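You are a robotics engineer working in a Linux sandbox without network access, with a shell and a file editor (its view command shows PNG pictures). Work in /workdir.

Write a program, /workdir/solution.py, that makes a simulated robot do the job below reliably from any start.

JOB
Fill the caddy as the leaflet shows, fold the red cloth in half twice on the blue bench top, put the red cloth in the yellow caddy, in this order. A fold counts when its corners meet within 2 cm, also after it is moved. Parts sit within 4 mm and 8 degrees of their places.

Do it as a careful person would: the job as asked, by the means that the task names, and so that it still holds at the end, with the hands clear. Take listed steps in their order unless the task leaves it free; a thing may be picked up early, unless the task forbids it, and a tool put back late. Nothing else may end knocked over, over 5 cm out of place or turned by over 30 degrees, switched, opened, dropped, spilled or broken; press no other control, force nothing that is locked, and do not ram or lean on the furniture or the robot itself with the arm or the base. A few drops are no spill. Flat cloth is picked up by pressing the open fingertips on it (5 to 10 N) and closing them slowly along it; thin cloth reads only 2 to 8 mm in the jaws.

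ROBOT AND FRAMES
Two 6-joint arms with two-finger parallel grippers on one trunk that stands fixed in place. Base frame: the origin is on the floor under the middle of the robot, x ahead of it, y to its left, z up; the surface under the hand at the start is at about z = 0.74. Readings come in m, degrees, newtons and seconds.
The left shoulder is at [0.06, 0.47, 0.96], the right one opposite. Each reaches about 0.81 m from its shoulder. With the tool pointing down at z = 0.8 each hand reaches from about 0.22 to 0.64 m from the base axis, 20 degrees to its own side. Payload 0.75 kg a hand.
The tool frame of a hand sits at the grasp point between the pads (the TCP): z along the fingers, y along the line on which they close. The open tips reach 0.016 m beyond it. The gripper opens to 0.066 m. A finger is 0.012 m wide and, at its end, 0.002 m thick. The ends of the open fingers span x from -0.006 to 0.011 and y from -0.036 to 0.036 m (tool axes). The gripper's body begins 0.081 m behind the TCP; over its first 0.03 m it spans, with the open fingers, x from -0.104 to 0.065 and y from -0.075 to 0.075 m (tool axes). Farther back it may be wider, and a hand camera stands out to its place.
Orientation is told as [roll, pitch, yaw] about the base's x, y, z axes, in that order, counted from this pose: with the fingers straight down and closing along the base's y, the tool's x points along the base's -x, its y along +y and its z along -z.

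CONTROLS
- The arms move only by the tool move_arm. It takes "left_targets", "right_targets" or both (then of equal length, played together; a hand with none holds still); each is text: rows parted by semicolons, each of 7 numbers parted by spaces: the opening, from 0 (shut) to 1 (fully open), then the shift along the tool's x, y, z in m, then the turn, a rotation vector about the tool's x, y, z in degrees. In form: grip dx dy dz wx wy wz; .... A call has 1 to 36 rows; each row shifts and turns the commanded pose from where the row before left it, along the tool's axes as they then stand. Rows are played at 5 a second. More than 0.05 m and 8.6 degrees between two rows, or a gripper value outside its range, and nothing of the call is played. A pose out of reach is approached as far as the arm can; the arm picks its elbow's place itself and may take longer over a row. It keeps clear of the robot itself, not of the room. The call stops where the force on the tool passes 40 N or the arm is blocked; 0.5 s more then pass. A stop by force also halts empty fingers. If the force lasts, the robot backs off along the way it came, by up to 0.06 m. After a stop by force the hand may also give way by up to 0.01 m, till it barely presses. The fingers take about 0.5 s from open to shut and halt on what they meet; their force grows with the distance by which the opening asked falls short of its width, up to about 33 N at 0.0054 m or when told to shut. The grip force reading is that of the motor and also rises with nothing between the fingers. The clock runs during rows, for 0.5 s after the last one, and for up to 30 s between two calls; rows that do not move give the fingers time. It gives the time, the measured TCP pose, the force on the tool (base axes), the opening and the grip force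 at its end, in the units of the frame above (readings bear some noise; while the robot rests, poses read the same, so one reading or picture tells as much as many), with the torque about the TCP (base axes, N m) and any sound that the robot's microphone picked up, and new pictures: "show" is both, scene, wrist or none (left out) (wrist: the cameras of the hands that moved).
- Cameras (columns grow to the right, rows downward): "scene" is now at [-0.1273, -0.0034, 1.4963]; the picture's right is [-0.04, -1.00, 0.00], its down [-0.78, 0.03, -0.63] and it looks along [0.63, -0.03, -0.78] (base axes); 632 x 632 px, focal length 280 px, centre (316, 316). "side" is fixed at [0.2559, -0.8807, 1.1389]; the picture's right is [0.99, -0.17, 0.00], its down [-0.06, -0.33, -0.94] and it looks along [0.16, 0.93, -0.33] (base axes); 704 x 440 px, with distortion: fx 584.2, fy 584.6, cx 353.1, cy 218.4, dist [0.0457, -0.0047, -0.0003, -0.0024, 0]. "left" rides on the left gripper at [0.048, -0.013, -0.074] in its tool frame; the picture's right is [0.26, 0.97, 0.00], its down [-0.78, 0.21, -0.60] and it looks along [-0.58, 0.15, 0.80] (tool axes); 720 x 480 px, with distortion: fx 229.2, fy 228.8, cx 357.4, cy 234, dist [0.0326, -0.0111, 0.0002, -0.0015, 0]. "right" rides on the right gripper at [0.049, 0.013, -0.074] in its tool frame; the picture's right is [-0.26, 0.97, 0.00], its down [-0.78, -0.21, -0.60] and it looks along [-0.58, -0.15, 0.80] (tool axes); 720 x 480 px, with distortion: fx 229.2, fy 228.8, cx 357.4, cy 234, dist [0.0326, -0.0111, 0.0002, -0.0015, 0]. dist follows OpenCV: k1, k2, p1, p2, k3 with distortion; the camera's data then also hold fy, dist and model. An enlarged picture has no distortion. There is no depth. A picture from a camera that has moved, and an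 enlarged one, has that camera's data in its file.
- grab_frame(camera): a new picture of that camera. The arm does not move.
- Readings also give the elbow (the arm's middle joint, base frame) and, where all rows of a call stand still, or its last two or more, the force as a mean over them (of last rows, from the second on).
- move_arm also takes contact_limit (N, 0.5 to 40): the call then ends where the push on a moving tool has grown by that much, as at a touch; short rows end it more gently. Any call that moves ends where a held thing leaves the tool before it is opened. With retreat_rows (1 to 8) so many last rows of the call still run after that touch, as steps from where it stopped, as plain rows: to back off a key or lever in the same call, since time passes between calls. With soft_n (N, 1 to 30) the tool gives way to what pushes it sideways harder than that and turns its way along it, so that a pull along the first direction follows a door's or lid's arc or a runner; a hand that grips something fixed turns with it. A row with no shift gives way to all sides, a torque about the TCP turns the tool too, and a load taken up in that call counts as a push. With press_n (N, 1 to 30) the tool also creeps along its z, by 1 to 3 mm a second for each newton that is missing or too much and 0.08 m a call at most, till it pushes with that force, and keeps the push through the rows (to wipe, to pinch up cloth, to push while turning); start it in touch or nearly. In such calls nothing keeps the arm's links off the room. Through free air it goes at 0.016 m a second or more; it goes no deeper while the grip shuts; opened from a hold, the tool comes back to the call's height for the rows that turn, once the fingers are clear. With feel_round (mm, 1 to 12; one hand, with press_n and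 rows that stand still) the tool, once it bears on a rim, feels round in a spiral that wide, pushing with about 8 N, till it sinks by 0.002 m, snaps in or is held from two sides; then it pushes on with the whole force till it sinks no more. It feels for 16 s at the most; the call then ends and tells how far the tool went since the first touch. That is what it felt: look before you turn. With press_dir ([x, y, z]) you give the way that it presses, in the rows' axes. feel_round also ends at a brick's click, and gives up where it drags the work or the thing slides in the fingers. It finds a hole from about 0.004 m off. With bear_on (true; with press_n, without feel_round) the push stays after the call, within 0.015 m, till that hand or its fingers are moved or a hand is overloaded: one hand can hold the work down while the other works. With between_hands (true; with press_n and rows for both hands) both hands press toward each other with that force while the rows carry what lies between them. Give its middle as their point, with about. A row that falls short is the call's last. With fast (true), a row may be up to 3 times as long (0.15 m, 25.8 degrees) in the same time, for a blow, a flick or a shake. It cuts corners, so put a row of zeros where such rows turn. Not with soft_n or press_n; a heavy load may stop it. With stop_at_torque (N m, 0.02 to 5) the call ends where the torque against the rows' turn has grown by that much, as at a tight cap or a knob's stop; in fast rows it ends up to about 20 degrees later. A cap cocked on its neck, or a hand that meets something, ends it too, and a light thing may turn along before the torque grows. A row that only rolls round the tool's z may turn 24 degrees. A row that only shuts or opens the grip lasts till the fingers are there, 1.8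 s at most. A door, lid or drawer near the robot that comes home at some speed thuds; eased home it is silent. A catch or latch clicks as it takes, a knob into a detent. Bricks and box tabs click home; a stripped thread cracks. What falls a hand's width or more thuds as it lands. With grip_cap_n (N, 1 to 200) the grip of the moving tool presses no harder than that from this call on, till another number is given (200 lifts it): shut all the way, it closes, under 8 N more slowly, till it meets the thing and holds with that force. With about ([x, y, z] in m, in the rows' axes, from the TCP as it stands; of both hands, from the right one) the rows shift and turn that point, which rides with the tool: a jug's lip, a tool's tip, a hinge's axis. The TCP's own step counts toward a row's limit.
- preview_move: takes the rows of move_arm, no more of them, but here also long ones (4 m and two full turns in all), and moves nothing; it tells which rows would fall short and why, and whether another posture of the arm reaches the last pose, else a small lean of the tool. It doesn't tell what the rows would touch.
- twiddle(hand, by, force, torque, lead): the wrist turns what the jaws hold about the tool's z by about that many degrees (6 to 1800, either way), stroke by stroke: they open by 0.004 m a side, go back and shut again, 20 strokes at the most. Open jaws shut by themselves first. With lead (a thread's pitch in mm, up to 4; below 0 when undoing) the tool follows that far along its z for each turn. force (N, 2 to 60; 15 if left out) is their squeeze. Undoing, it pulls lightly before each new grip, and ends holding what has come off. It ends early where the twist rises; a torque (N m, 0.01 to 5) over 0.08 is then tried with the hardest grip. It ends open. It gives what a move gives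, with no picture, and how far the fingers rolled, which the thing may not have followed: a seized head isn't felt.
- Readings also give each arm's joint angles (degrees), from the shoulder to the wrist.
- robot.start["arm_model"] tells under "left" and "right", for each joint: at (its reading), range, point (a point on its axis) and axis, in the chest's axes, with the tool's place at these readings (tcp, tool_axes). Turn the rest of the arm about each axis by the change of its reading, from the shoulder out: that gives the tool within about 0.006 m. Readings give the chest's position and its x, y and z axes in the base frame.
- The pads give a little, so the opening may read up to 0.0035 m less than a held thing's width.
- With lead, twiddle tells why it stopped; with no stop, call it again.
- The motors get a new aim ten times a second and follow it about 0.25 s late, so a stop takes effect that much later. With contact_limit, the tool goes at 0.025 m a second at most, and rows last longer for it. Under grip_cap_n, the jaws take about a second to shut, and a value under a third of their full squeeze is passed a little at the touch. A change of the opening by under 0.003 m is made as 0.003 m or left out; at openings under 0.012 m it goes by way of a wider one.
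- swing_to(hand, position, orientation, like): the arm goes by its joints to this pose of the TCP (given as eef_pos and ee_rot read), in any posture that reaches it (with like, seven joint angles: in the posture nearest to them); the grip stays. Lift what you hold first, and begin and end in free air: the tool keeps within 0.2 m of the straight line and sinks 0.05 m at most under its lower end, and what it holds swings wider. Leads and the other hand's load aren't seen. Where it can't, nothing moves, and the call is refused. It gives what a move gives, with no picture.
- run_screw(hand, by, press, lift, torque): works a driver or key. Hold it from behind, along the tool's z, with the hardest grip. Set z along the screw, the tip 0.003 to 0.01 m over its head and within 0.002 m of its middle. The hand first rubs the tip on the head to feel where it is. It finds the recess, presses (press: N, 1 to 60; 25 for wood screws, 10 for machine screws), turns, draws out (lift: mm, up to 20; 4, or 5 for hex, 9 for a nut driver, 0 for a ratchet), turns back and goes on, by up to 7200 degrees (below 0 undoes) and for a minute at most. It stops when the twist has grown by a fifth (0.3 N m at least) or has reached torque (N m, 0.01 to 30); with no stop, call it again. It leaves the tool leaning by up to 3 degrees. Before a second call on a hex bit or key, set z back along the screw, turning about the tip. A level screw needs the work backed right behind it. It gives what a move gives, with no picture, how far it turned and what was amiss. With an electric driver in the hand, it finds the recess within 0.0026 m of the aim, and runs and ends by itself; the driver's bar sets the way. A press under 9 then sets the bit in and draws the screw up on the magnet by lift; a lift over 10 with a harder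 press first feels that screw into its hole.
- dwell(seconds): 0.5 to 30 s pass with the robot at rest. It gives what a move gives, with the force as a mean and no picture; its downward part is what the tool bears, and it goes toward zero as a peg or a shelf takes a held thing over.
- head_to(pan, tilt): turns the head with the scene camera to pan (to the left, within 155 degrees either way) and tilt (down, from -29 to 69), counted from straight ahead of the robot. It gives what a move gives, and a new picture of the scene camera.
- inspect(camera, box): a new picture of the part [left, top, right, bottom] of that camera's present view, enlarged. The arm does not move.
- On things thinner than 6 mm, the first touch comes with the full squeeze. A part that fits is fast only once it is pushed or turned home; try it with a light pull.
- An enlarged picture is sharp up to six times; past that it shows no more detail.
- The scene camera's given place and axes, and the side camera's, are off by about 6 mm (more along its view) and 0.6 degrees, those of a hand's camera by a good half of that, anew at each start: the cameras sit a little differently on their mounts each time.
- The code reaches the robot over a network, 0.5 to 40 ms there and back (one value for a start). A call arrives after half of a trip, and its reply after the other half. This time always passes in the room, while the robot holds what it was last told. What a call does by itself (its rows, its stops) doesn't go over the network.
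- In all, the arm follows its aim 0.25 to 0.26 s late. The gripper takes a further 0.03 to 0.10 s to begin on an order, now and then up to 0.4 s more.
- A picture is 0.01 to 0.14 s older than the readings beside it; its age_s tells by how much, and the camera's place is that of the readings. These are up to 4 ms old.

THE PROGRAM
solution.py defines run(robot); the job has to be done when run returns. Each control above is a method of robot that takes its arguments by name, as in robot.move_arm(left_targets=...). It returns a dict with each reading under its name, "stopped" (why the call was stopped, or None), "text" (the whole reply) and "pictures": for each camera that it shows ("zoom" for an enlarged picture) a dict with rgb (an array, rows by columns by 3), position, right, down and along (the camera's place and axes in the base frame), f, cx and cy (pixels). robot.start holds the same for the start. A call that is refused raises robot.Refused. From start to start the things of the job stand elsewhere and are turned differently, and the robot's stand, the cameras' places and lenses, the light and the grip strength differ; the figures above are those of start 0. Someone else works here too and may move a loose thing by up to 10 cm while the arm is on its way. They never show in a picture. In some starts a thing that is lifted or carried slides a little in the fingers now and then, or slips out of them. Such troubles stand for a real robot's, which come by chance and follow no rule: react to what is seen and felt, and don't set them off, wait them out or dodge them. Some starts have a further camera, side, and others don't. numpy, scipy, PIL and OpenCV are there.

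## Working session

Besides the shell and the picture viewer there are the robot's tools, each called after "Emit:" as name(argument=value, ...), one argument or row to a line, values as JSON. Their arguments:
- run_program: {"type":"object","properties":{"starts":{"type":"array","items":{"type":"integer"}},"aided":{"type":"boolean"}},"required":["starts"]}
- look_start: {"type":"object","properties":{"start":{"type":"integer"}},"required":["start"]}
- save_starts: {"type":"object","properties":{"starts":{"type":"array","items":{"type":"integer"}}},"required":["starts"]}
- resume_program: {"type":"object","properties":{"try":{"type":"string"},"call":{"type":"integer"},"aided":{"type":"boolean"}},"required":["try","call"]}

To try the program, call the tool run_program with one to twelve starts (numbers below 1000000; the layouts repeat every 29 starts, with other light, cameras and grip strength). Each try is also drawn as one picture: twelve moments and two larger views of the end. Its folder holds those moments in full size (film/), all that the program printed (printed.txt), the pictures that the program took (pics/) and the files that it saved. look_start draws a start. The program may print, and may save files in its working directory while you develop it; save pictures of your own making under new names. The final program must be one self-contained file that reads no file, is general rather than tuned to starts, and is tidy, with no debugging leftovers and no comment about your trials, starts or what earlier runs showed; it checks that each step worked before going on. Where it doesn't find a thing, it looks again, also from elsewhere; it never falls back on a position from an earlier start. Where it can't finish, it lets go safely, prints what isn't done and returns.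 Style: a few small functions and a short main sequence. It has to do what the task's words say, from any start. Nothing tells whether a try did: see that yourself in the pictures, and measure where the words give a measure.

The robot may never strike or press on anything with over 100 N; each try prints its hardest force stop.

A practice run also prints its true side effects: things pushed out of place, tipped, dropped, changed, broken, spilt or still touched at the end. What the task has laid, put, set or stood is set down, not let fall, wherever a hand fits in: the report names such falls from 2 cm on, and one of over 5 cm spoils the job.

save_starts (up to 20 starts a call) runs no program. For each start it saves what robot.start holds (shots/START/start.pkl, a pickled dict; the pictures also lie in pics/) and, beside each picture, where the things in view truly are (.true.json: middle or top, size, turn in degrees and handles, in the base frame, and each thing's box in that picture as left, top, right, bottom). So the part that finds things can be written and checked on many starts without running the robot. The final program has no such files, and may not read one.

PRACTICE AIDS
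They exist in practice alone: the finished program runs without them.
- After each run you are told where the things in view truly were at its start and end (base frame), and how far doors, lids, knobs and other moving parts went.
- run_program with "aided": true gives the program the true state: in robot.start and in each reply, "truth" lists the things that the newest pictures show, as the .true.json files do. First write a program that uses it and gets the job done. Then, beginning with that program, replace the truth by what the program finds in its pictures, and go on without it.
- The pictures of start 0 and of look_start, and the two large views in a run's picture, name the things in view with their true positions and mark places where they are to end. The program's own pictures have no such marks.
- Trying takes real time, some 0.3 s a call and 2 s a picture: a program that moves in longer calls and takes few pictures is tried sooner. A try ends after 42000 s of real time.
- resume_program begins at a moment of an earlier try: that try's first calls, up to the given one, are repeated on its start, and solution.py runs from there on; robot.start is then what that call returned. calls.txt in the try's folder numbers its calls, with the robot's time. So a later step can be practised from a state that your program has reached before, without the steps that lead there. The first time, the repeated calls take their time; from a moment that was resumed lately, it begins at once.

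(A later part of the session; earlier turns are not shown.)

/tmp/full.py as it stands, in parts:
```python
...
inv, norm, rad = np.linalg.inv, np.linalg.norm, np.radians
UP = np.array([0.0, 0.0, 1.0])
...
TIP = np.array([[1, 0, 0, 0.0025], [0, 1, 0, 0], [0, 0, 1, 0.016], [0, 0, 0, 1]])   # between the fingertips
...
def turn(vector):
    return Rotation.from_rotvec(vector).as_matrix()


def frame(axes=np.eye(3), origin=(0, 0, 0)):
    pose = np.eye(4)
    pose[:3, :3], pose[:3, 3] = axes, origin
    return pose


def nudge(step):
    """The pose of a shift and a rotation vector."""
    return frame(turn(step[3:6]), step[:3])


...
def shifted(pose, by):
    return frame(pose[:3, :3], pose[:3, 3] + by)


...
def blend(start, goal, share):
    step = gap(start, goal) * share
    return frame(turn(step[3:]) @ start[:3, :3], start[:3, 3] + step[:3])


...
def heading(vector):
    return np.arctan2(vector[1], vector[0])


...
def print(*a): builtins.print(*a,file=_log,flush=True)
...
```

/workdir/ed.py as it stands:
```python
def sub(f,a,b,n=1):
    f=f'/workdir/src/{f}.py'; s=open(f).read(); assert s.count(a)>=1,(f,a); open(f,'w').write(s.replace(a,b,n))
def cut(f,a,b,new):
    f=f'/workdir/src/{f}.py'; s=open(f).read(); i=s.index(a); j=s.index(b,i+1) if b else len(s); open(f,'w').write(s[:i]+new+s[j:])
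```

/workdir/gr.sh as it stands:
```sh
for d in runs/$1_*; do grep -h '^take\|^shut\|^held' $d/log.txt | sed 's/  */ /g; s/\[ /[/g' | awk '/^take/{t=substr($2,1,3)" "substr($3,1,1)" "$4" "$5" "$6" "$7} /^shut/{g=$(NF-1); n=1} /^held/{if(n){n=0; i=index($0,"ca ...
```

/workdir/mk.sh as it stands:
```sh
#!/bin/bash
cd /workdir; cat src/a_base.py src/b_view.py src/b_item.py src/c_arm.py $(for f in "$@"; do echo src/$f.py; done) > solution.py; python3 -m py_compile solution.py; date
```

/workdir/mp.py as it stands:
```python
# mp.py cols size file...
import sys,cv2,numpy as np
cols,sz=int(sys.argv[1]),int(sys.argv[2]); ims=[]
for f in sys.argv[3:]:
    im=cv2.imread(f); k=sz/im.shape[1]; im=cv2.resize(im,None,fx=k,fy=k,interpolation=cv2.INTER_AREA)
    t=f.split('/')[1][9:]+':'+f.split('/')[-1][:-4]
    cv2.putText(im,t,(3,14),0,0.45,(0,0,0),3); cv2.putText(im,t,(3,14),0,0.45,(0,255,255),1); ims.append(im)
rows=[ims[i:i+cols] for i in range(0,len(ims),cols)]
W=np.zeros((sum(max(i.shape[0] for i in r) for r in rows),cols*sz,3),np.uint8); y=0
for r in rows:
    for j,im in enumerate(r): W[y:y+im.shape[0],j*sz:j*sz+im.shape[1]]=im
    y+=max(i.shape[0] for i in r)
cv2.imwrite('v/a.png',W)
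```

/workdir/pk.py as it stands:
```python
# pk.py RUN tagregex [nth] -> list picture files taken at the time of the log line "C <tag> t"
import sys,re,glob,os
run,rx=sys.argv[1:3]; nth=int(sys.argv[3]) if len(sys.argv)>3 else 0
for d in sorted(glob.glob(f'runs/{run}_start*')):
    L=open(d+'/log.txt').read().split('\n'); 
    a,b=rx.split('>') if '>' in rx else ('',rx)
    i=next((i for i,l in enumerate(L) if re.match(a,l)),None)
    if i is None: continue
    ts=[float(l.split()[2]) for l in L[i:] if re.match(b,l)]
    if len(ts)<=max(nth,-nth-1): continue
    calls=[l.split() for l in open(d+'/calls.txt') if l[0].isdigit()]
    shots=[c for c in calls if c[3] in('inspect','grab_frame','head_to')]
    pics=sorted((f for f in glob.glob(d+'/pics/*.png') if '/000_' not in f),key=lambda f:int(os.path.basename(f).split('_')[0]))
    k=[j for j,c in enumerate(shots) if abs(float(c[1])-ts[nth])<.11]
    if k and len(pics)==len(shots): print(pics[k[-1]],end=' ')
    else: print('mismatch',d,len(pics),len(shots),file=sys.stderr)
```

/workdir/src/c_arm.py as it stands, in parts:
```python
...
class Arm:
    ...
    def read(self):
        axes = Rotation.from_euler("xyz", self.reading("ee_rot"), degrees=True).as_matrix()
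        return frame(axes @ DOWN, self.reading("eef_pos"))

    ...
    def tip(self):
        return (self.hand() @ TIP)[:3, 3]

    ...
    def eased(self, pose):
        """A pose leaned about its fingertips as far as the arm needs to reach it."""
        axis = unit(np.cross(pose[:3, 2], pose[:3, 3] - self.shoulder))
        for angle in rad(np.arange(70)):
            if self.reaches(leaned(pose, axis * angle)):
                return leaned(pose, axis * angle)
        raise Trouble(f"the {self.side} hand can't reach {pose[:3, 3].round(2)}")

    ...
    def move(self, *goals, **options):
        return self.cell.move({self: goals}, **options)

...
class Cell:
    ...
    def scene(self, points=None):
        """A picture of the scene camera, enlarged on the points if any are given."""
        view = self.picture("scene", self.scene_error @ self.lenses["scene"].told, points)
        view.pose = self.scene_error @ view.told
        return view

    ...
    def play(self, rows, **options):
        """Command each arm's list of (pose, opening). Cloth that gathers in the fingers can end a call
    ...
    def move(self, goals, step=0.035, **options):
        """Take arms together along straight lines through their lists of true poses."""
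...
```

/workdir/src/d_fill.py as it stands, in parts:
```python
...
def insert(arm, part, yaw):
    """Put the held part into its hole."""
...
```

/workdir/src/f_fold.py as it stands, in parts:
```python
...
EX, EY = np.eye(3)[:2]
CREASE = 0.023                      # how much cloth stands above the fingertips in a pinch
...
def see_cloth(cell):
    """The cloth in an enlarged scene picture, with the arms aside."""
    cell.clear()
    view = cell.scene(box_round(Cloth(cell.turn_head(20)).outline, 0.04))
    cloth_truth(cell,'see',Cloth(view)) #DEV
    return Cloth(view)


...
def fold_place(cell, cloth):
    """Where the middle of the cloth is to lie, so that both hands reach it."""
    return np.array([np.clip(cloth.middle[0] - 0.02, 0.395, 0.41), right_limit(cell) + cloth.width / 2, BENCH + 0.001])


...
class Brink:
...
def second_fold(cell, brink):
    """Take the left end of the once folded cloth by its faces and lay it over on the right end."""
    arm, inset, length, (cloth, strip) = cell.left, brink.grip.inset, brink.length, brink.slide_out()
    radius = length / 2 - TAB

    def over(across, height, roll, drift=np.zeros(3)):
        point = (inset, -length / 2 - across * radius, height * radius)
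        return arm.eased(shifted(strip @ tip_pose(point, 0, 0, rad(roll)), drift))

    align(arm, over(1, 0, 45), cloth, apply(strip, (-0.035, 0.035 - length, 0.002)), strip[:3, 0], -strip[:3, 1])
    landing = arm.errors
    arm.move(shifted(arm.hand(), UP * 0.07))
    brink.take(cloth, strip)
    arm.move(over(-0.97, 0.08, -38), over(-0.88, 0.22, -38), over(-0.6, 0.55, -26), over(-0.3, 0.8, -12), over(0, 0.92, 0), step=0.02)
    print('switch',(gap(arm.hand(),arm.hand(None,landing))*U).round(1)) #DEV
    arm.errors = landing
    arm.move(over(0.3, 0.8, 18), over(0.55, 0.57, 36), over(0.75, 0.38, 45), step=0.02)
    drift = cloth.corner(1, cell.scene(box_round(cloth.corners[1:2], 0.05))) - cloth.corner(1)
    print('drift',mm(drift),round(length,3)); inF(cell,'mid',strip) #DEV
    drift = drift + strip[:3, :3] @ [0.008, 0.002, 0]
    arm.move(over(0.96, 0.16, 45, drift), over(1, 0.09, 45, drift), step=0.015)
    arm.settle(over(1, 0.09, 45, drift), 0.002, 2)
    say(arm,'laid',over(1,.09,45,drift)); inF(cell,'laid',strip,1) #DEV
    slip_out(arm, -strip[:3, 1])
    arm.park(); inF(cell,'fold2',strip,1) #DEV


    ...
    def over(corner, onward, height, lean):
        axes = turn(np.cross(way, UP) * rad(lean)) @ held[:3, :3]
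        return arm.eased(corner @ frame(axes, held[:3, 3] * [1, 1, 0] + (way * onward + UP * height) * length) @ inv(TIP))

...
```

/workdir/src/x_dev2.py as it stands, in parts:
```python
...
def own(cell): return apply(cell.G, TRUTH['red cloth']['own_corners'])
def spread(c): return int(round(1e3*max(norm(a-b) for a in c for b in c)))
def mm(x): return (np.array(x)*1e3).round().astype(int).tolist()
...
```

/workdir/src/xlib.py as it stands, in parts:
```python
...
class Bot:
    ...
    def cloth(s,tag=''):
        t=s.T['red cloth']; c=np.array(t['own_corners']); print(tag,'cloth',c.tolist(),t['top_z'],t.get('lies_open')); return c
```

View /workdir/v/a.png

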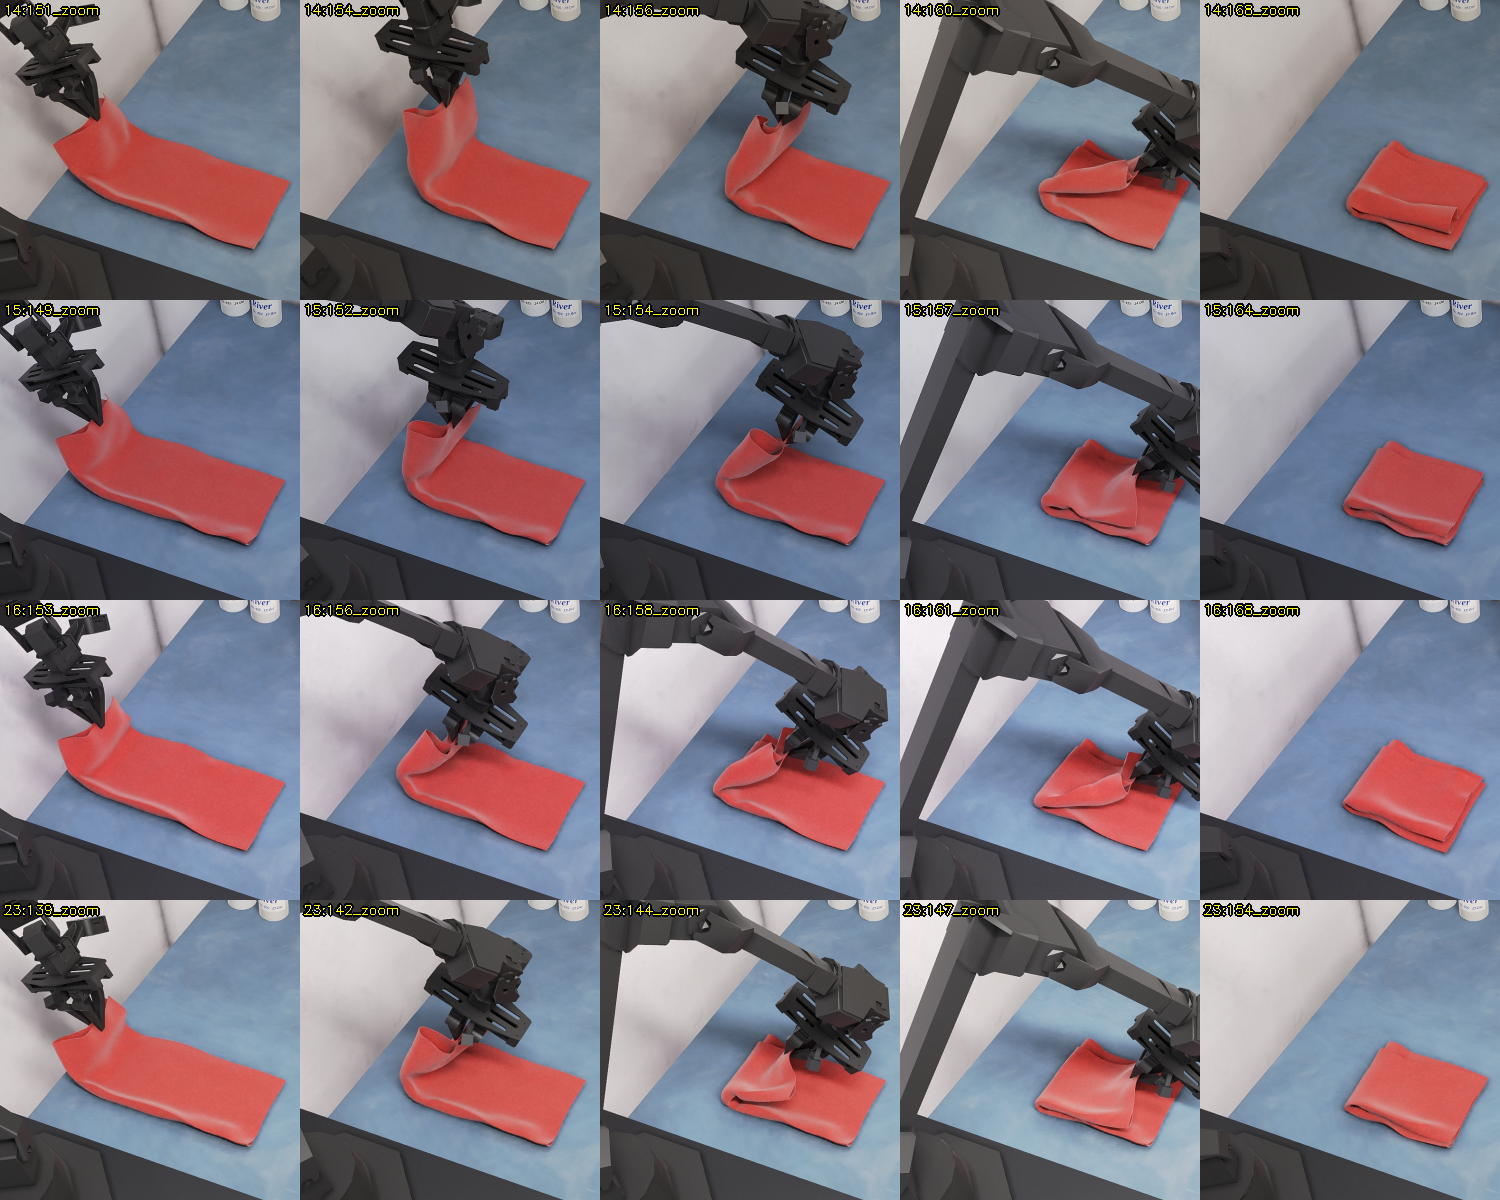

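```bash
cd /workdir && python3 mp.py 5 260 $(for s in 19 22; do ls runs/098_start$s/pics/*zoom.png | tail -8 | sed -n '2,5p;7p'; done); grep -h "^F mid\|^F laid" runs/098_start{14,19,15,22,16,23}/log.txt | cut -c1-120
```

```text
F mid [[-15, -361, 77], [-19, -370, 53], [-10, -395, 1], [-7, -407, 2]] d [-8, 35] S 88 0.0026
F laid [[-9, -398, 26], [-3, -394, 18], [-11, -396, 1], [-7, -408, 2]] d [3, 6] S 26 0.0026
F mid [[-10, -337, 77], [-17, -348, 51], [-10, -376, 1], [-4, -385, 3]] d [-7, 38] S 88 0.0023
F laid [[-2, -376, 29], [2, -374, 22], [-10, -376, 1], [-4, -386, 3]] d [7, 6] S 29 0.0023
F mid [[-4, -340, 72], [-8, -355, 51], [-6, -373, 1], [1, -381, 2]] d [-3, 30] S 81 0.0026
F laid [[6, -372, 30], [12, -374, 18], [-7, -373, 1], [1, -381, 2]] d [12, 4] S 32 0.0026
F mid [[-3, -343, 74], [-7, -355, 50], [-3, -381, 1], [-1, -390, 2]] d [-3, 36] S 86 0.0025
F laid [[1, -383, 28], [5, -380, 20], [-3, -382, 1], [-1, -390, 2]] d [5, 4] S 27 0.0025
F mid [[-16, -330, 62], [-14, -350, 46], [-8, -376, 1], [-7, -387, 2]] d [-7, 42] S 84 0.0024
F laid [[-6, -369, 21], [-2, -380, 15], [-7, -380, 1], [-8, -391, 2]] d [4, 11] S 28 0.0024
F mid [[-4, -355, 69], [-10, -362, 49], [-3, -383, 1], [2, -392, 3]] d [-6, 29] S 76 0.0026
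F laid [[6, -391, 31], [5, -389, 24], [-2, -386, 1], [3, -394, 2]] d [5, 0] S 31 0.0026
```

View /workdir/v/a.png

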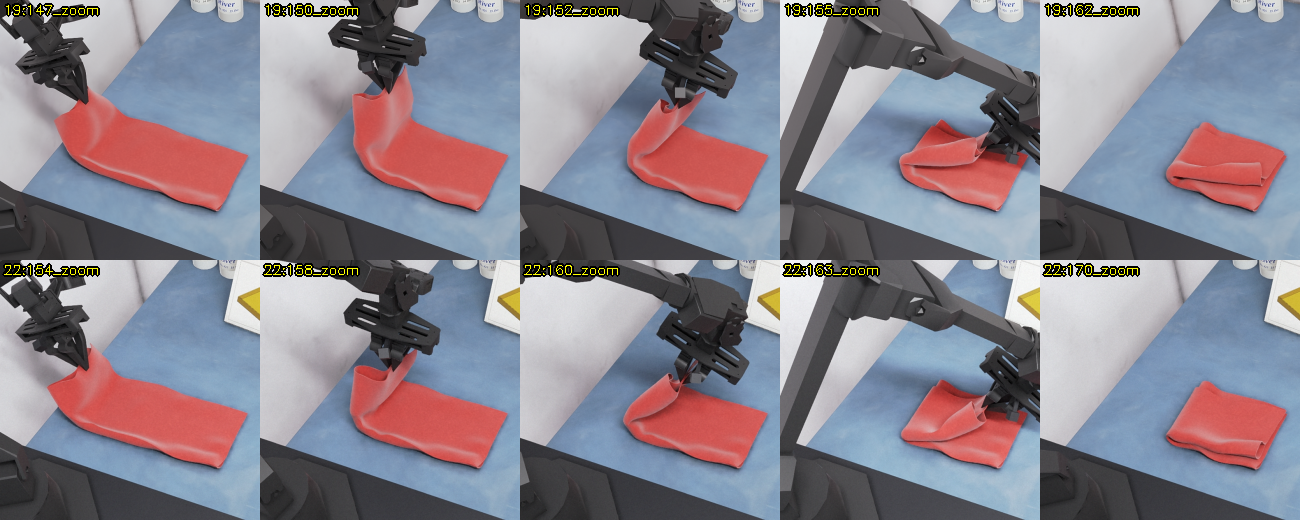

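```bash
cd /workdir && cat > /tmp/e.py <<'E'
import sys; sys.path.insert(0,'/workdir')
from ed import *
sub('f_fold','over(-0.6, 0.55, -26), over(-0.3, 0.8, -12), over(0, 0.92, 0), step=0.02)','over(-0.6, 0.42, -20), over(-0.3, 0.48, 5), over(0, 0.48, 30), step=0.02)')
sub('f_fold','arm.move(over(0.3, 0.8, 18), over(0.55, 0.57, 36), over(0.75, 0.38, 45), step=0.02)','arm.move(over(0.3, 0.44, 45), over(0.55, 0.38, 45), over(0.75, 0.3, 45), step=0.02)')
sub('f_fold','[0.008, 0.002, 0]','[0.003, 0.001, 0]')
E
python3 /tmp/e.py; sed -n '/^SAVE fill/,/^SAVE fold1/p' runs/097_start116/log.txt | cut -c1-200; ls runs/097_start116/pics/*.png | tail -16 | xargs -n1 basename | tr '\n' ' '; python3 mp.py 4 370 $(ls runs/097_start116/pics/*zoom.png | tail -7 | head -4)
```

```text
SAVE fill 361.3
C see 362.5 [216, 436, 1] rel [[51, -379, 1], [348, -348, 0], [297, 30, 0]] S 492 pairs 298 299 0.743 1.0 
  seen [[10, 7], [-4, 6], [-4, 5], [-4, 4]] box-own [6, 7] [-8, 5] size [298, 382] 6
C see 363.6 [216, 436, 1] rel [[51, -379, 1], [348, -348, 0], [297, 30, 0]] S 492 pairs 298 299 0.743 1.0 
  seen [[10, 7], [-4, 6], [-4, 6], [-4, 4]] box-own [6, 7] [-8, 5] size [298, 382] 6
sight left 54 149 [ 1.6  0.2  1.9  0.2 -0.1 -0.2]
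felt [-0. -1.] [0, 1, 0] [2.0, -1.6, 13.5]
slid l t 372.9 [0.397 0.031 0.757] [ 1.7  3.4 -0.   0.4  0.4  0.1] F [-10.1, 15.3, 10.5] gap 0.0656 0.0
C see 378.5 [239, 384, 1] rel [[12, -380, 1], [307, -381, 0], [298, 2, 0]] S 489 pairs 298 295 0.742 1.0 
  seen [[-4, 6], [-3, 6], [-3, 6], [-4, 4]] box-own [-5, 6] [-7, 5] size [298, 380] 2
sight left 106 158 [ 1.8 -2.  -0.8  0.5  0.1 -0.3]
sight right 113 158 [-1.4  5.2  2.  -0.3  0.5 -0. ]
felt [-0. -1.] [-2, 2, -1] [0.2, -0.3, 19.9]
felt [-0. -1.] [0, 1, 1] [10.1, 14.8, 21.3]
STOP 400.9 stopped in row 8 (right hand): the held thing left the tool; the commanded pose is now the measured one
FIRM [(0.0026, 10.2), (0.0024, 6.9)]
Q | t6 -11 [18, 22] =-7 g24 | t8 -20 [12, 26] =-5 g22
drawn [16, 9]
C see 427.4 [474, 382, 1] rel [[-44, -363, 0], [-5, -386, 6], [5, -10, 1]] S 386 pairs 11 46 0.766 0.52 
  seen [[5, 12], [-1, 5], [2, 4], [-4, 5]] box-own [-139, 0] [-97, -16] size [135, 375] 0
SAVE fold1 428.2
408_scene.png 409_zoom.png 412_left.png 421_scene.png 422_zoom.png 425_left.png 428_right.png 439_zoom.png 446_zoom.png 447_zoom.png 455_scene.png 456_zoom.png 458_scene.png 459_zoom.png 460_scene.png 461_zoom.png 
```

View /workdir/v/a.png

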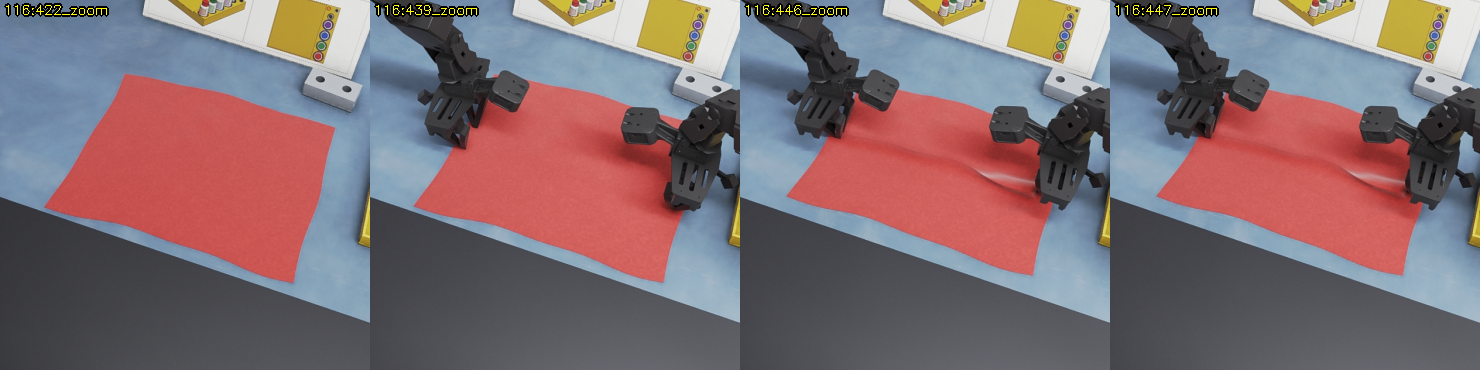

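```bash
cd /workdir && python3 mp.py 2 600 runs/097_start116/pics/456_zoom.png runs/097_start123/pics/$(ls runs/097_start123/pics | grep zoom.png | sed -n '1p') ; python3 - <<'E'
import re,glob
# all first-fold results of recent runs
for d in sorted(glob.glob('/workdir/runs/0[89]*_start*')):
    try: L=open(d+'/log.txt').read().split('\n')
    except: continue
    for i,l in enumerate(L):
        if l.startswith('drawn'):
            n=next((m for m in L[i:i+6] if m.startswith('C see')),None)
            if n and float(n.split()[-1])<.7:
                m=re.search(r'pairs (\d+) (\d+)',n); print(d.split('/')[-1][:3]+':'+d.split('start')[1],m[1]+'/'+m[2],end='  ')
E
python3 mp.py 1 600 runs/097_start116/pics/456_zoom.png
```

```text
085:12 18/10  085:16 10/11  085:19 12/10  085:21 16/26  085:22 11/11  085:23 12/18  085:28 15/10  085:6 15/12  086:35 17/12  086:41 18/12  086:44 12/41  086:45 15/10  086:48 17/11  086:51 19/11  086:57 11/12  088:67 11/11  094:58 16/41  094:60 16/11  094:64 13/14  094:65 17/11  097:116 11/46  097:118 16/15  097:121 13/11  097:122 13/12  097:123 21/21  097:125 17/11  097:127 18/11  097:128 14/13  097:130 12/10  097:131 13/11  097:141 18/9  098:14 16/13  098:15 10/12  098:16 15/10  098:19 11/10  098:22 11/8  098:23 9/10  
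```

View /workdir/v/a.png

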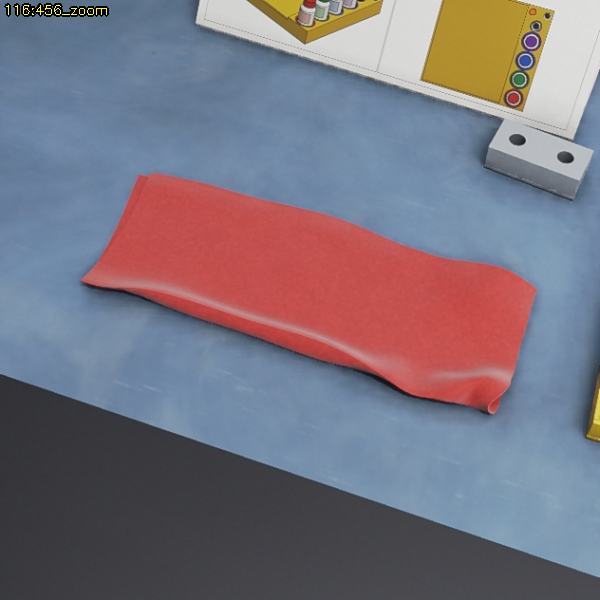

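```bash
cd /workdir && for r in 086_start44 094_start58 085_start21 097_start123; do echo == $r; grep -B7 -A2 -m3 "^drawn" runs/$r/log.txt | grep -E "^(felt|STOP|FIRM|Q|drawn|C see)" | cut -c1-150 | tail -7; done; python3 mp.py 4 370 $(python3 pk.py 086 'drawn>C see' | tr ' ' '\n' | grep start44) $(python3 pk.py 094 'drawn>C see' | tr ' ' '\n' | grep start58) $(python3 pk.py 085 'drawn>C see' | tr ' ' '\n' | grep start21) $(python3 pk.py 097 'SAVE fill>C see' 4 | tr ' ' '\n' | grep start123)
```

```text
== 086_start44
felt [-0. -1.] [0, -1, -3] [-4.4, -6.3, 13.5]
felt [-0. -1.] [-1, -2, -1] [7.8, 10.0, 21.4]
STOP 59.8 stopped in row 5 (right hand): the held thing left the tool; the commanded pose is now the measured one
FIRM [(0.0031, 3.3)]
Q | t6 -6 [19, 21] =-4 g24 | t6 -10 [13, 32] =9 g20
drawn [16, 11]
C see 87.6 [473, 391, 1] rel [[-48, -367, 0], [-12, -387, 0], [5, -11, 1]] S 387 pairs 12 41 0.766 0.52 
== 094_start58
felt [-0. -1.] [-2, 2, -2] [8.5, -2.1, 14.8]
felt [-0. -1.] [-1, -1, 2] [-6.5, -9.8, 17.9]
FIRM [(0.0028, 7.8)]
Q | t6 -5 [20, 26] =1 g21 | t10 -8 [21, 23] =-5 g24
drawn [16, 16]
C see 456.4 [465, 387, 1] rel [[-25, -371, 0], [11, -390, 0], [7, -14, 2]] S 390 pairs 16 41 0.759 0.52 
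== 085_start21
felt [-0. -1.] [4, -4, 2] [0.9, -1.2, 20.0]
felt [-0. -1.] [1, 0, -3] [7.1, 8.2, 12.3]
felt [-0. -1.] [1, 3, 0] [5.4, 7.9, 16.8]
FIRM [(0.0029, 5.3), (0.0029, 8.2)]
Q | t6 2 [18, 23] =6 g26 | t6 -1 [19, 22] =1 g26
drawn [18, 14]
C see 83.3 [465, 391, 1] rel [[-28, -378, 0], [-6, -392, 0], [7, -14, 1]] S 392 pairs 16 26 0.759 0.53 
== 097_start123
C see 388.3 [221, 258, 1] rel [[19, -379, 1], [308, -369, 0], [291, 7, 0]] S 481 pairs 291 289 0.749 1.0 
felt [-0. -1.] [-2, 2, -1] [2.1, -1.6, 21.3]
felt [-0. -1.] [-2, -2, 0] [2.6, 1.7, 17.9]
STOP 412.4 stopped in row 4 (right hand): the held thing left the tool; the commanded pose is now the measured one
Q | t6 -12 [15, 20] =-8 g19 | t6 -21 [11, 35] =3 g22
drawn [23, 16]
C see 434.4 [471, 386, 1] rel [[-17, -381, 0], [-7, -399, 0], [10, -19, 1]] S 399 pairs 21 21 0.759 0.52 
```

View /workdir/v/a.png

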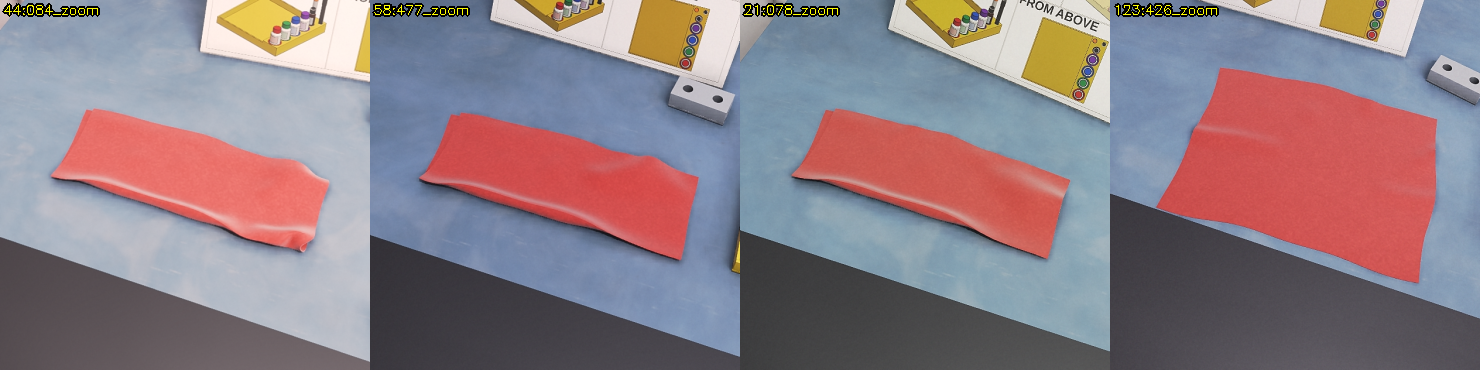

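```bash
cd /workdir && cat > src/j2.py <<'E'
# first fold: several ways down with one pinch
def fill(cell): pass
def lay_in_half(cell, cloth, poses):
    left, right = ((pose @ TIP)[:3, 3] for pose in poses.values())
    start = frame(turn(UP * heading(np.cross(left - right, UP))), (left + right) / 2)
    half = cloth.depth / 2
    hang, goal = half - CREASE, frame(origin=fold_place(cell, cloth) - EX * (half / 2 - CREASE))
    drag = hang + 0.03
    def go(*stops):
        cell.move({arm: [arm.eased(line @ nudge([-x, 0, z, 0, -rad(roll), 0]) @ inv(start) @ poses[arm])
                         for line, x, z, roll in stops] for arm in poses}, step=0.02)
    def note(tag):
        cell.scene([[.28,-.03,.74],[.6,-.03,.74],[.55,.25,.92],[.28,.25,.74]]); c=own(cell); l,r=cell.left.tip(),cell.right.tip()
        print('L',tag,'left',mm(c[0]-l),mm(c[3]-l),'right',mm(c[1]-r),mm(c[2]-r),'pairs',spread(c[[0,3]]),spread(c[[1,2]]))
    top = shifted(goal, EX * drag)
    go((start, 0, 0.02, 0), (start, 0, half / 2, 0), (blend(start, top, 0.1), 0, half, 0),
       *((blend(start, top, share), 0, half + 0.02, 0) for share in (0.25, 0.5, 0.75, 1)))
    P=dict(old=((0, hang + 0.005), (0.25, hang - 0.02), (0.45, hang * 0.68), (0.65, hang * 0.44), (0.85, hang * 0.2), (1, 0.008)),
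           new=((0, hang + 0.02), (0.2, hang), (0.45, hang-.016), (0.62, hang * 0.72), (0.78, hang * 0.48), (0.92, hang * 0.22), (1, 0.008)))
    for i,(name,bad) in enumerate((('old',0),('new',0),('old',.012),('new',.012),('old',.022),('new',.022))):
        if i in (0,1): note('hang')
        stops=[(s,h-bad*(s==0)-(.015 if bad and s==0 and name=='new' else 0)) for s,h in P[name]]
        stops=[(s,min(h,stops[0][1])) for s,h in stops]
        go(*((goal, -drag * (1 - share), height, 15 * share) for share, height in stops))
        note(f'{name} {bad}')
        go((goal,-.02,.05,5),(goal,-.08,.12,0),(goal,-.12,half+.02,0),(goal,-drag,half+.02,0))
    raise KeyError('END')
E
./mk.sh d_fill e_haul f_fold x_dev x_dev2 g_main j2
```

```text
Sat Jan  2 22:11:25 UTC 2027
```

Emit:
run_program(
  starts=[44,21,14,28],
  aided=true,
)

```text
start 44: the program ran to its end; ended at 127 s after 82 calls; force stops 0; side effects: none; picture: runs/099_start44/film.png
truly, at the start (base frame, m): red capped bottle middle [0.269, -0.39, 0.782], turned 78.0 degrees; green capped bottle middle [0.504, -0.156, 0.782], turned 27.0 degrees; blue capped bottle middle [0.258, -0.124, 0.782], turned -127.0 degrees; purple capped bottle middle [0.266, -0.27, 0.782], turned -100.0 degrees; small spirit bottle middle [0.333, -0.142, 0.785], turned -177.0 degrees; thermometer case middle [0.601, -0.099, 0.807], turned -97.0 degrees; black labelling marker middle [0.606, -0.051, 0.807], turned -97.0 degrees; red cloth middle [0.405, 0.165, 0.741], its own corners [[0.226, 0.342, 0.741], [0.277, -0.037, 0.742], [0.574, -0.007, 0.741], [0.524, 0.372, 0.741]], 100% lying open; blue bench top top [0.56, 0.005, 0.74], turned -90.0 degrees; yellow caddy top [0.47, -0.416, 0.745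], turned 52.0 degrees; yellow caddy middle [0.487, -0.394, 0.757], turned 52.0 degrees; pen stand middle [0.603, -0.075, 0.755], turned -97.0 degrees
truly, at the end (base frame, m): red capped bottle middle [0.269, -0.39, 0.782], turned 78.0 degrees; green capped bottle middle [0.504, -0.156, 0.782], turned 27.0 degrees; blue capped bottle middle [0.258, -0.124, 0.782], turned -127.0 degrees; purple capped bottle middle [0.266, -0.27, 0.782], turned -100.0 degrees; small spirit bottle middle [0.333, -0.142, 0.785], turned -177.0 degrees; thermometer case middle [0.601, -0.099, 0.807], turned -97.0 degrees; black labelling marker middle [0.606, -0.051, 0.807], turned -97.0 degrees; red cloth middle [0.496, 0.141, 0.748], its own corners [[0.484, 0.331, 0.743], [0.441, 0.001, 0.741], [0.521, -0.051, 0.741], [0.491, 0.324, 0.741]], 43% lying open; blue bench top top [0.56, 0.005, 0.74], turned -90.0 degrees; yellow caddy top [0.47, -0.416, 0.745], turned 52.0 degrees; pen stand middle [0.603, -0.075, 0.755], turned -97.0 degrees; leaflet middle [0.771, 0.074, 0.873], turned -85.0 degrees; sample bottle middle [0.848, 0.48, 0.807], turned -80.0 degrees; sample bottle middle [0.86, 0.56, 0.807], turned -75.0 degrees; yellow caddy middle [0.487, -0.394, 0.757], turned 52.0 degrees

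start 21: the program ran to its end; ended at 131 s after 90 calls; force stops 0; side effects: none; picture: runs/099_start21/film.png
truly, at the start (base frame, m): red capped bottle middle [0.276, -0.443, 0.782], turned 178.0 degrees; green capped bottle middle [0.284, -0.244, 0.782], turned 101.0 degrees; blue capped bottle middle [0.326, -0.587, 0.782], turned 141.0 degrees; purple capped bottle middle [0.334, -0.172, 0.782], turned 89.0 degrees; small spirit bottle middle [0.439, -0.173, 0.785], turned -179.0 degrees; thermometer case middle [0.614, -0.236, 0.807], turned -87.0 degrees; black labelling marker middle [0.612, -0.188, 0.807], turned -87.0 degrees; red cloth middle [0.377, 0.079, 0.741], its own corners [[0.209, 0.266, 0.741], [0.237, -0.115, 0.742], [0.536, -0.102, 0.741], [0.508, 0.278, 0.741]], 100% lying open; blue bench top top [0.56, -0.045, 0.74], turned -90.0 degrees; yellow caddy top [0.447, -0.434, 0.745], turned 91.0 degrees; yellow caddy middle [0.447, -0.406, 0.757], turned 91.0 degrees; pen stand middle [0.613, -0.212, 0.755], turned -87.0 degrees
truly, at the end (base frame, m): red capped bottle middle [0.276, -0.443, 0.782], turned 178.0 degrees; green capped bottle middle [0.284, -0.244, 0.782], turned 101.0 degrees; blue capped bottle middle [0.326, -0.587, 0.782], turned 141.0 degrees; purple capped bottle middle [0.334, -0.172, 0.782], turned 89.0 degrees; small spirit bottle middle [0.439, -0.173, 0.785], turned -179.0 degrees; thermometer case middle [0.614, -0.236, 0.807], turned -87.0 degrees; black labelling marker middle [0.612, -0.188, 0.807], turned -87.0 degrees; red cloth middle [0.488, 0.15, 0.749], its own corners [[0.491, 0.337, 0.741], [0.461, -0.016, 0.755], [0.483, -0.037, 0.741], [0.513, 0.327, 0.741]],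 34% lying open; blue bench top top [0.56, -0.045, 0.74], turned -90.0 degrees; yellow caddy top [0.447, -0.434, 0.745], turned 91.0 degrees; leaflet middle [0.719, 0.143, 0.873], turned -103.0 degrees; pen stand middle [0.613, -0.212, 0.755], turned -87.0 degrees; sample bottle middle [0.848, 0.43, 0.807], turned -80.0 degrees; yellow caddy middle [0.447, -0.406, 0.757], turned 91.0 degrees; sample bottle middle [0.86, 0.51, 0.807], turned -75.0 degrees

start 14: the program ran to its end; ended at 134 s after 91 calls; force stops 0; side effects: none; picture: runs/099_start14/film.png
truly, at the start (base frame, m): red capped bottle middle [0.285, -0.339, 0.782], turned -99.0 degrees; green capped bottle middle [0.22, -0.378, 0.782], turned 176.0 degrees; blue capped bottle middle [0.285, -0.238, 0.782], turned -159.0 degrees; purple capped bottle middle [0.408, -0.484, 0.782], turned 85.0 degrees; small spirit bottle middle [0.252, -0.16, 0.785], turned 67.0 degrees; thermometer case middle [0.606, -0.09, 0.807], turned -92.0 degrees; black labelling marker middle [0.608, -0.042, 0.807], turned -92.0 degrees; red cloth middle [0.387, 0.146, 0.741], its own corners [[0.242, 0.352, 0.741], [0.225, -0.031, 0.742], [0.523, -0.053, 0.741], [0.54, 0.328, 0.741]], 100% lying open; blue bench top top [0.56, 0.005, 0.74], turned -90.0 degrees; yellow caddy top [0.455, -0.272, 0.745], turned -90.0 degrees; yellow caddy middle [0.455, -0.3, 0.757], turned -90.0 degrees; pen stand middle [0.607, -0.066, 0.755], turned -92.0 degrees
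truly, at the end (base frame, m): red capped bottle middle [0.285, -0.339, 0.782], turned -99.0 degrees; green capped bottle middle [0.22, -0.378, 0.782], turned 176.0 degrees; blue capped bottle middle [0.285, -0.238, 0.782], turned -159.0 degrees; purple capped bottle middle [0.408, -0.484, 0.782], turned 85.0 degrees; small spirit bottle middle [0.252, -0.16, 0.785], turned 67.0 degrees; thermometer case middle [0.606, -0.09, 0.807], turned -92.0 degrees; black labelling marker middle [0.608, -0.042, 0.807], turned -92.0 degrees; red cloth middle [0.507, 0.174, 0.749], its own corners [[0.452, 0.366, 0.741], [0.465, -0.005, 0.749], [0.5, -0.012, 0.741], [0.538, 0.345, 0.741]], 31% lying open; blue bench top top [0.56, 0.005, 0.74], turned -90.0 degrees; yellow caddy top [0.455, -0.272, 0.745], turned -90.0 degrees; pen stand middle [0.607, -0.066, 0.755], turned -92.0 degrees; leaflet middle [0.76, 0.035, 0.873], turned -87.0 degrees; yellow caddy middle [0.455, -0.3, 0.757], turned -90.0 degrees; sample bottle middle [0.848, 0.48, 0.807], turned -80.0 degrees; sample bottle middle [0.86, 0.56, 0.807], turned -75.0 degrees

start 28: the program ran to its end; ended at 121 s after 81 calls; force stops 0; side effects: none; picture: runs/099_start28/film.png
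truly, at the start (base frame, m): red capped bottle middle [0.336, -0.406, 0.782], turned -97.0 degrees; green capped bottle middle [0.446, -0.541, 0.782], turned -136.0 degrees; blue capped bottle middle [0.352, -0.308, 0.782], turned -153.0 degrees; purple capped bottle middle [0.453, -0.121, 0.782], turned -34.0 degrees; small spirit bottle middle [0.337, -0.247, 0.785], turned 89.0 degrees; thermometer case middle [0.589, -0.17, 0.807], turned -99.0 degrees; black labelling marker middle [0.596, -0.122, 0.807], turned -99.0 degrees; red cloth middle [0.419, 0.154, 0.741], its own corners [[0.247, 0.337, 0.741], [0.284, -0.044, 0.742], [0.582, -0.024, 0.741], [0.545, 0.356, 0.741]], 100% lying open; blue bench top top [0.56, 0.005, 0.74], turned -90.0 degrees; yellow caddy top [0.593, -0.339, 0.745], turned -178.0 degrees; pen stand middle [0.593, -0.146, 0.755], turned -99.0 degrees; yellow caddy middle [0.565, -0.34, 0.757], turned -178.0 degrees; leaflet middle [0.758, 0.078, 0.873], turned -88.0 degrees
truly, at the end (base frame, m): red capped bottle middle [0.336, -0.406, 0.782], turned -97.0 degrees; green capped bottle middle [0.446, -0.541, 0.782], turned -136.0 degrees; blue capped bottle middle [0.352, -0.308, 0.782], turned -153.0 degrees; purple capped bottle middle [0.453, -0.121, 0.782], turned -34.0 degrees; small spirit bottle middle [0.337, -0.247, 0.785], turned 89.0 degrees; thermometer case middle [0.589, -0.17, 0.807], turned -99.0 degrees; black labelling marker middle [0.596, -0.122, 0.807], turned -99.0 degrees; red cloth middle [0.495, 0.161, 0.746], its own corners [[0.474, 0.364, 0.741], [0.501, 0.006, 0.741], [0.524, -0.028, 0.741], [0.509, 0.344, 0.741]], 39% lying open; blue bench top top [0.56, 0.005, 0.74], turned -90.0 degrees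; yellow caddy top [0.593, -0.339, 0.745], turned -178.0 degrees; pen stand middle [0.593, -0.146, 0.755], turned -99.0 degrees; leaflet middle [0.758, 0.078, 0.873], turned -88.0 degrees; sample bottle middle [0.848, 0.48, 0.807], turned -80.0 degrees; yellow caddy middle [0.565, -0.34, 0.757], turned -178.0 degrees; sample bottle middle [0.86, 0.56, 0.807], turned -75.0 degrees
```

```bash
cd /workdir && for s in 44 21 14 28; do echo == $s; grep -E "^(Q|L) " runs/099_start$s/log.txt | sed 's/, /,/g' | cut -c1-130; done; python3 mp.py 8 190 $(for s in 44 21 14 28; do ls runs/099_start$s/pics/*zoom.png | tail -8; done)
```

```text
== 44
Q | t6 -5 [21,23] =-3 g24 | t6 -6 [16,24] =2 g24
L hang left [9,29,-130] [13,17,-131] right [-14,-6,-126] [16,-20,-126] pairs 13 33
L old 0 left [124,34,-9] [130,20,-8] right [130,-6,-4] [129,-19,-4] pairs 15 13
L hang left [7,31,-131] [15,19,-129] right [-5,-7,-125] [17,-20,-126] pairs 15 26
L new 0 left [125,34,-9] [130,22,-8] right [128,-6,-10] [129,-19,-9] pairs 13 13
L old 0.012 left [124,36,-8] [130,22,-7] right [131,-6,-7] [129,-19,-7] pairs 15 13
L new 0.012 left [124,34,-8] [130,20,-7] right [130,-6,-8] [129,-20,-8] pairs 15 14
L old 0.022 left [124,35,-8] [131,20,-7] right [104,19,-5] [128,-15,4] pairs 17 43
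L new 0.022 left [123,35,-8] [130,21,-7] right [111,15,-11] [128,-19,-11] pairs 16 38
== 21
Q | t6 -1 [20,26] =6 g26 | t6 0 [20,21] =1 g26
L hang left [-2,23,-130] [7,5,-130] right [-20,-14,-122] [25,-22,-123] pairs 20 46
L old 0 left [122,29,-9] [127,17,-8] right [130,-9,-4] [129,-20,-3] pairs 13 11
L hang left [13,22,-129] [16,5,-131] right [-3,-13,-124] [26,-21,-124] pairs 17 30
L new 0 left [121,29,-8] [127,15,-7] right [128,-8,-9] [127,-19,-8] pairs 15 11
L old 0.012 left [121,30,-8] [126,18,-7] right [129,-8,-5] [128,-19,-4] pairs 13 11
L new 0.012 left [122,28,-7] [128,13,-6] right [130,-10,-3] [129,-21,-2] pairs 16 11
L old 0.022 left [122,30,-9] [126,16,-8] right [128,-4,-9] [126,-17,-9] pairs 15 13
L new 0.022 left [120,28,-8] [128,13,-7] right [127,-7,-10] [126,-19,-10] pairs 17 12
== 14
Q | t6 9 [36,15] =-13 g20 | t6 -7 [16,28] =4 g20
L hang left [-38,35,-112] [11,28,-120] right [20,4,-125] [23,-9,-125] pairs 50 13
L old 0 left [92,33,-6] [130,24,-6] right [93,7,-5] [126,-8,-5] pairs 39 36
L hang left [-4,40,-117] [21,29,-120] right [-16,4,-123] [16,-9,-125] pairs 27 35
L new 0 left [81,37,-9] [126,28,-9] right [92,7,-7] [127,-9,-7] pairs 46 38
L old 0.012 left [95,35,-8] [130,25,-5] right [93,5,-7] [125,-10,-7] pairs 37 36
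L new 0.012 left [92,38,-7] [129,32,-4] right [94,11,-7] [131,-1,-7] pairs 38 39
L old 0.022 left [94,35,-6] [131,29,-1] right [94,12,-7] [131,1,-7] pairs 38 39
L new 0.022 left [94,33,-7] [132,24,-4] right [86,6,-10] [124,-8,-10] pairs 39 40
== 28
Q | t6 5 [23,19] =1 g26 | t6 -5 [14,23] =5 g24
L hang left [-1,23,-129] [6,13,-130] right [-13,-14,-124] [27,-19,-120] pairs 12 40
L old 0 left [127,30,-7] [129,23,-6] right [121,-12,-6] [128,-19,-4] pairs 7 10
L hang left [-5,29,-126] [-2,17,-131] right [-10,3,-136] [-5,-7,-134] pairs 13 11
L new 0 left [125,30,-8] [131,18,-7] right [123,-6,-10] [126,-16,-9] pairs 13 10
L old 0.012 left [126,33,-9] [130,20,-8] right [131,-11,-7] [128,-23,-7] pairs 14 12
L new 0.012 left [126,36,-7] [129,24,-6] right [129,-10,-10] [127,-22,-10] pairs 12 12
L old 0.022 left [126,35,-8] [130,21,-6] right [114,11,-8] [126,-20,-8] pairs 15 34
L new 0.022 left [124,32,-8] [131,19,-7] right [110,14,-11] [125,-17,-11] pairs 15 34
```

View /workdir/v/a.png

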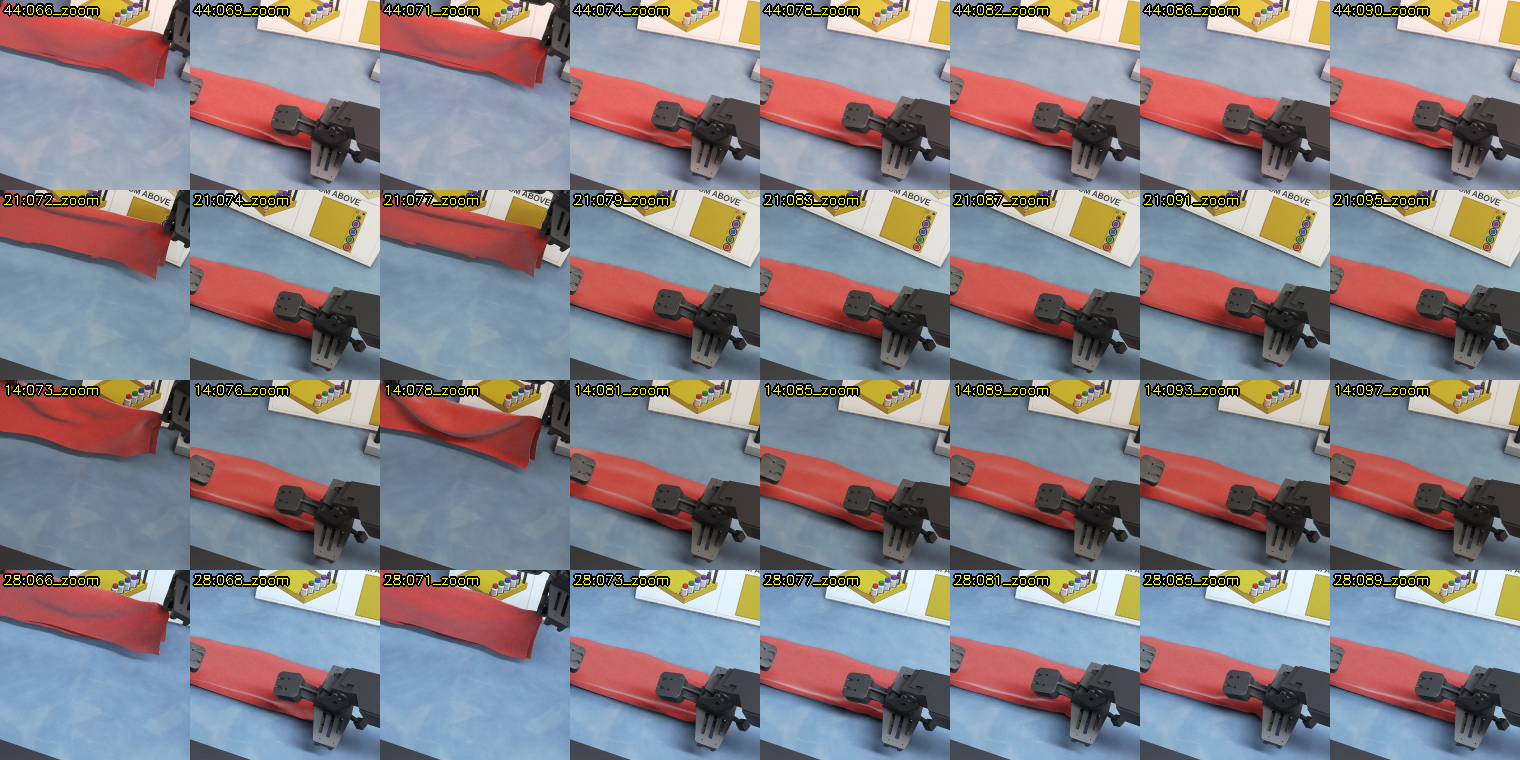

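```bash
cd /workdir && grep drawn runs/099_start*/log.txt; python3 - <<'E'
s=open('/workdir/src/j2.py').read()
i=s.index("    top = shifted(goal, EX * drag)")
s=s[:i]+'''    drag=hang+.075
    top = shifted(goal, EX * drag)
    go((start, 0, 0.02, 0), (start, 0, half / 2, 0), (blend(start, top, 0.1), 0, half, 5),
       *((blend(start, top, share), 0, half + 0.02, 45*share) for share in (0.25, 0.5, 0.75, 1)))
    P=[(0,hang+.01,45),(.25,hang-.008,45),(.65,hang*.8,35),(.8,hang*.6,28),(.92,hang*.33,20),(1,.008,15)]
    for i,bad in enumerate((0,.022,.03,.04,0)):
        if i in (0,1): note('hang')
        stops=[(s,min(h,hang-bad) if bad else h,r) for s,h,r in P]
        if i==3: stops=[(0,hang-bad,45),(.1,hang-bad,45),(.2,hang-.015,45)]+[(s,min(h,hang-.015),r) for s,h,r in P[1:]]
        go(*((goal, -drag * (1 - share), height, r) for share, height,r in stops))
        note(f'long {bad}')
        if i<4: go((goal,-.02,.05,10),(goal,-.08,.12,20),(goal,-.12,half+.02,30),(goal,-drag,half+.02,45))
    cell.play({arm: [(arm.aim, 0.25), (arm.aim, 0.45)] for arm in poses})
    go((goal, 0.04, 0.012, 15), (goal, 0.045, 0.04, 15), (goal, 0.04, 0.13, 15))
    see_cloth(cell)
    raise KeyError('END')
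'''
open('/workdir/src/j2.py','w').write(s)
E
./mk.sh d_fill e_haul f_fold x_dev x_dev2 g_main j2
```

```text
runs/099_start14/log.txt:drawn [32, 12]
runs/099_start21/log.txt:drawn [18, 17]
runs/099_start28/log.txt:drawn [23, 9]
runs/099_start44/log.txt:drawn [19, 12]
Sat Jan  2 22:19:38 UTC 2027
```

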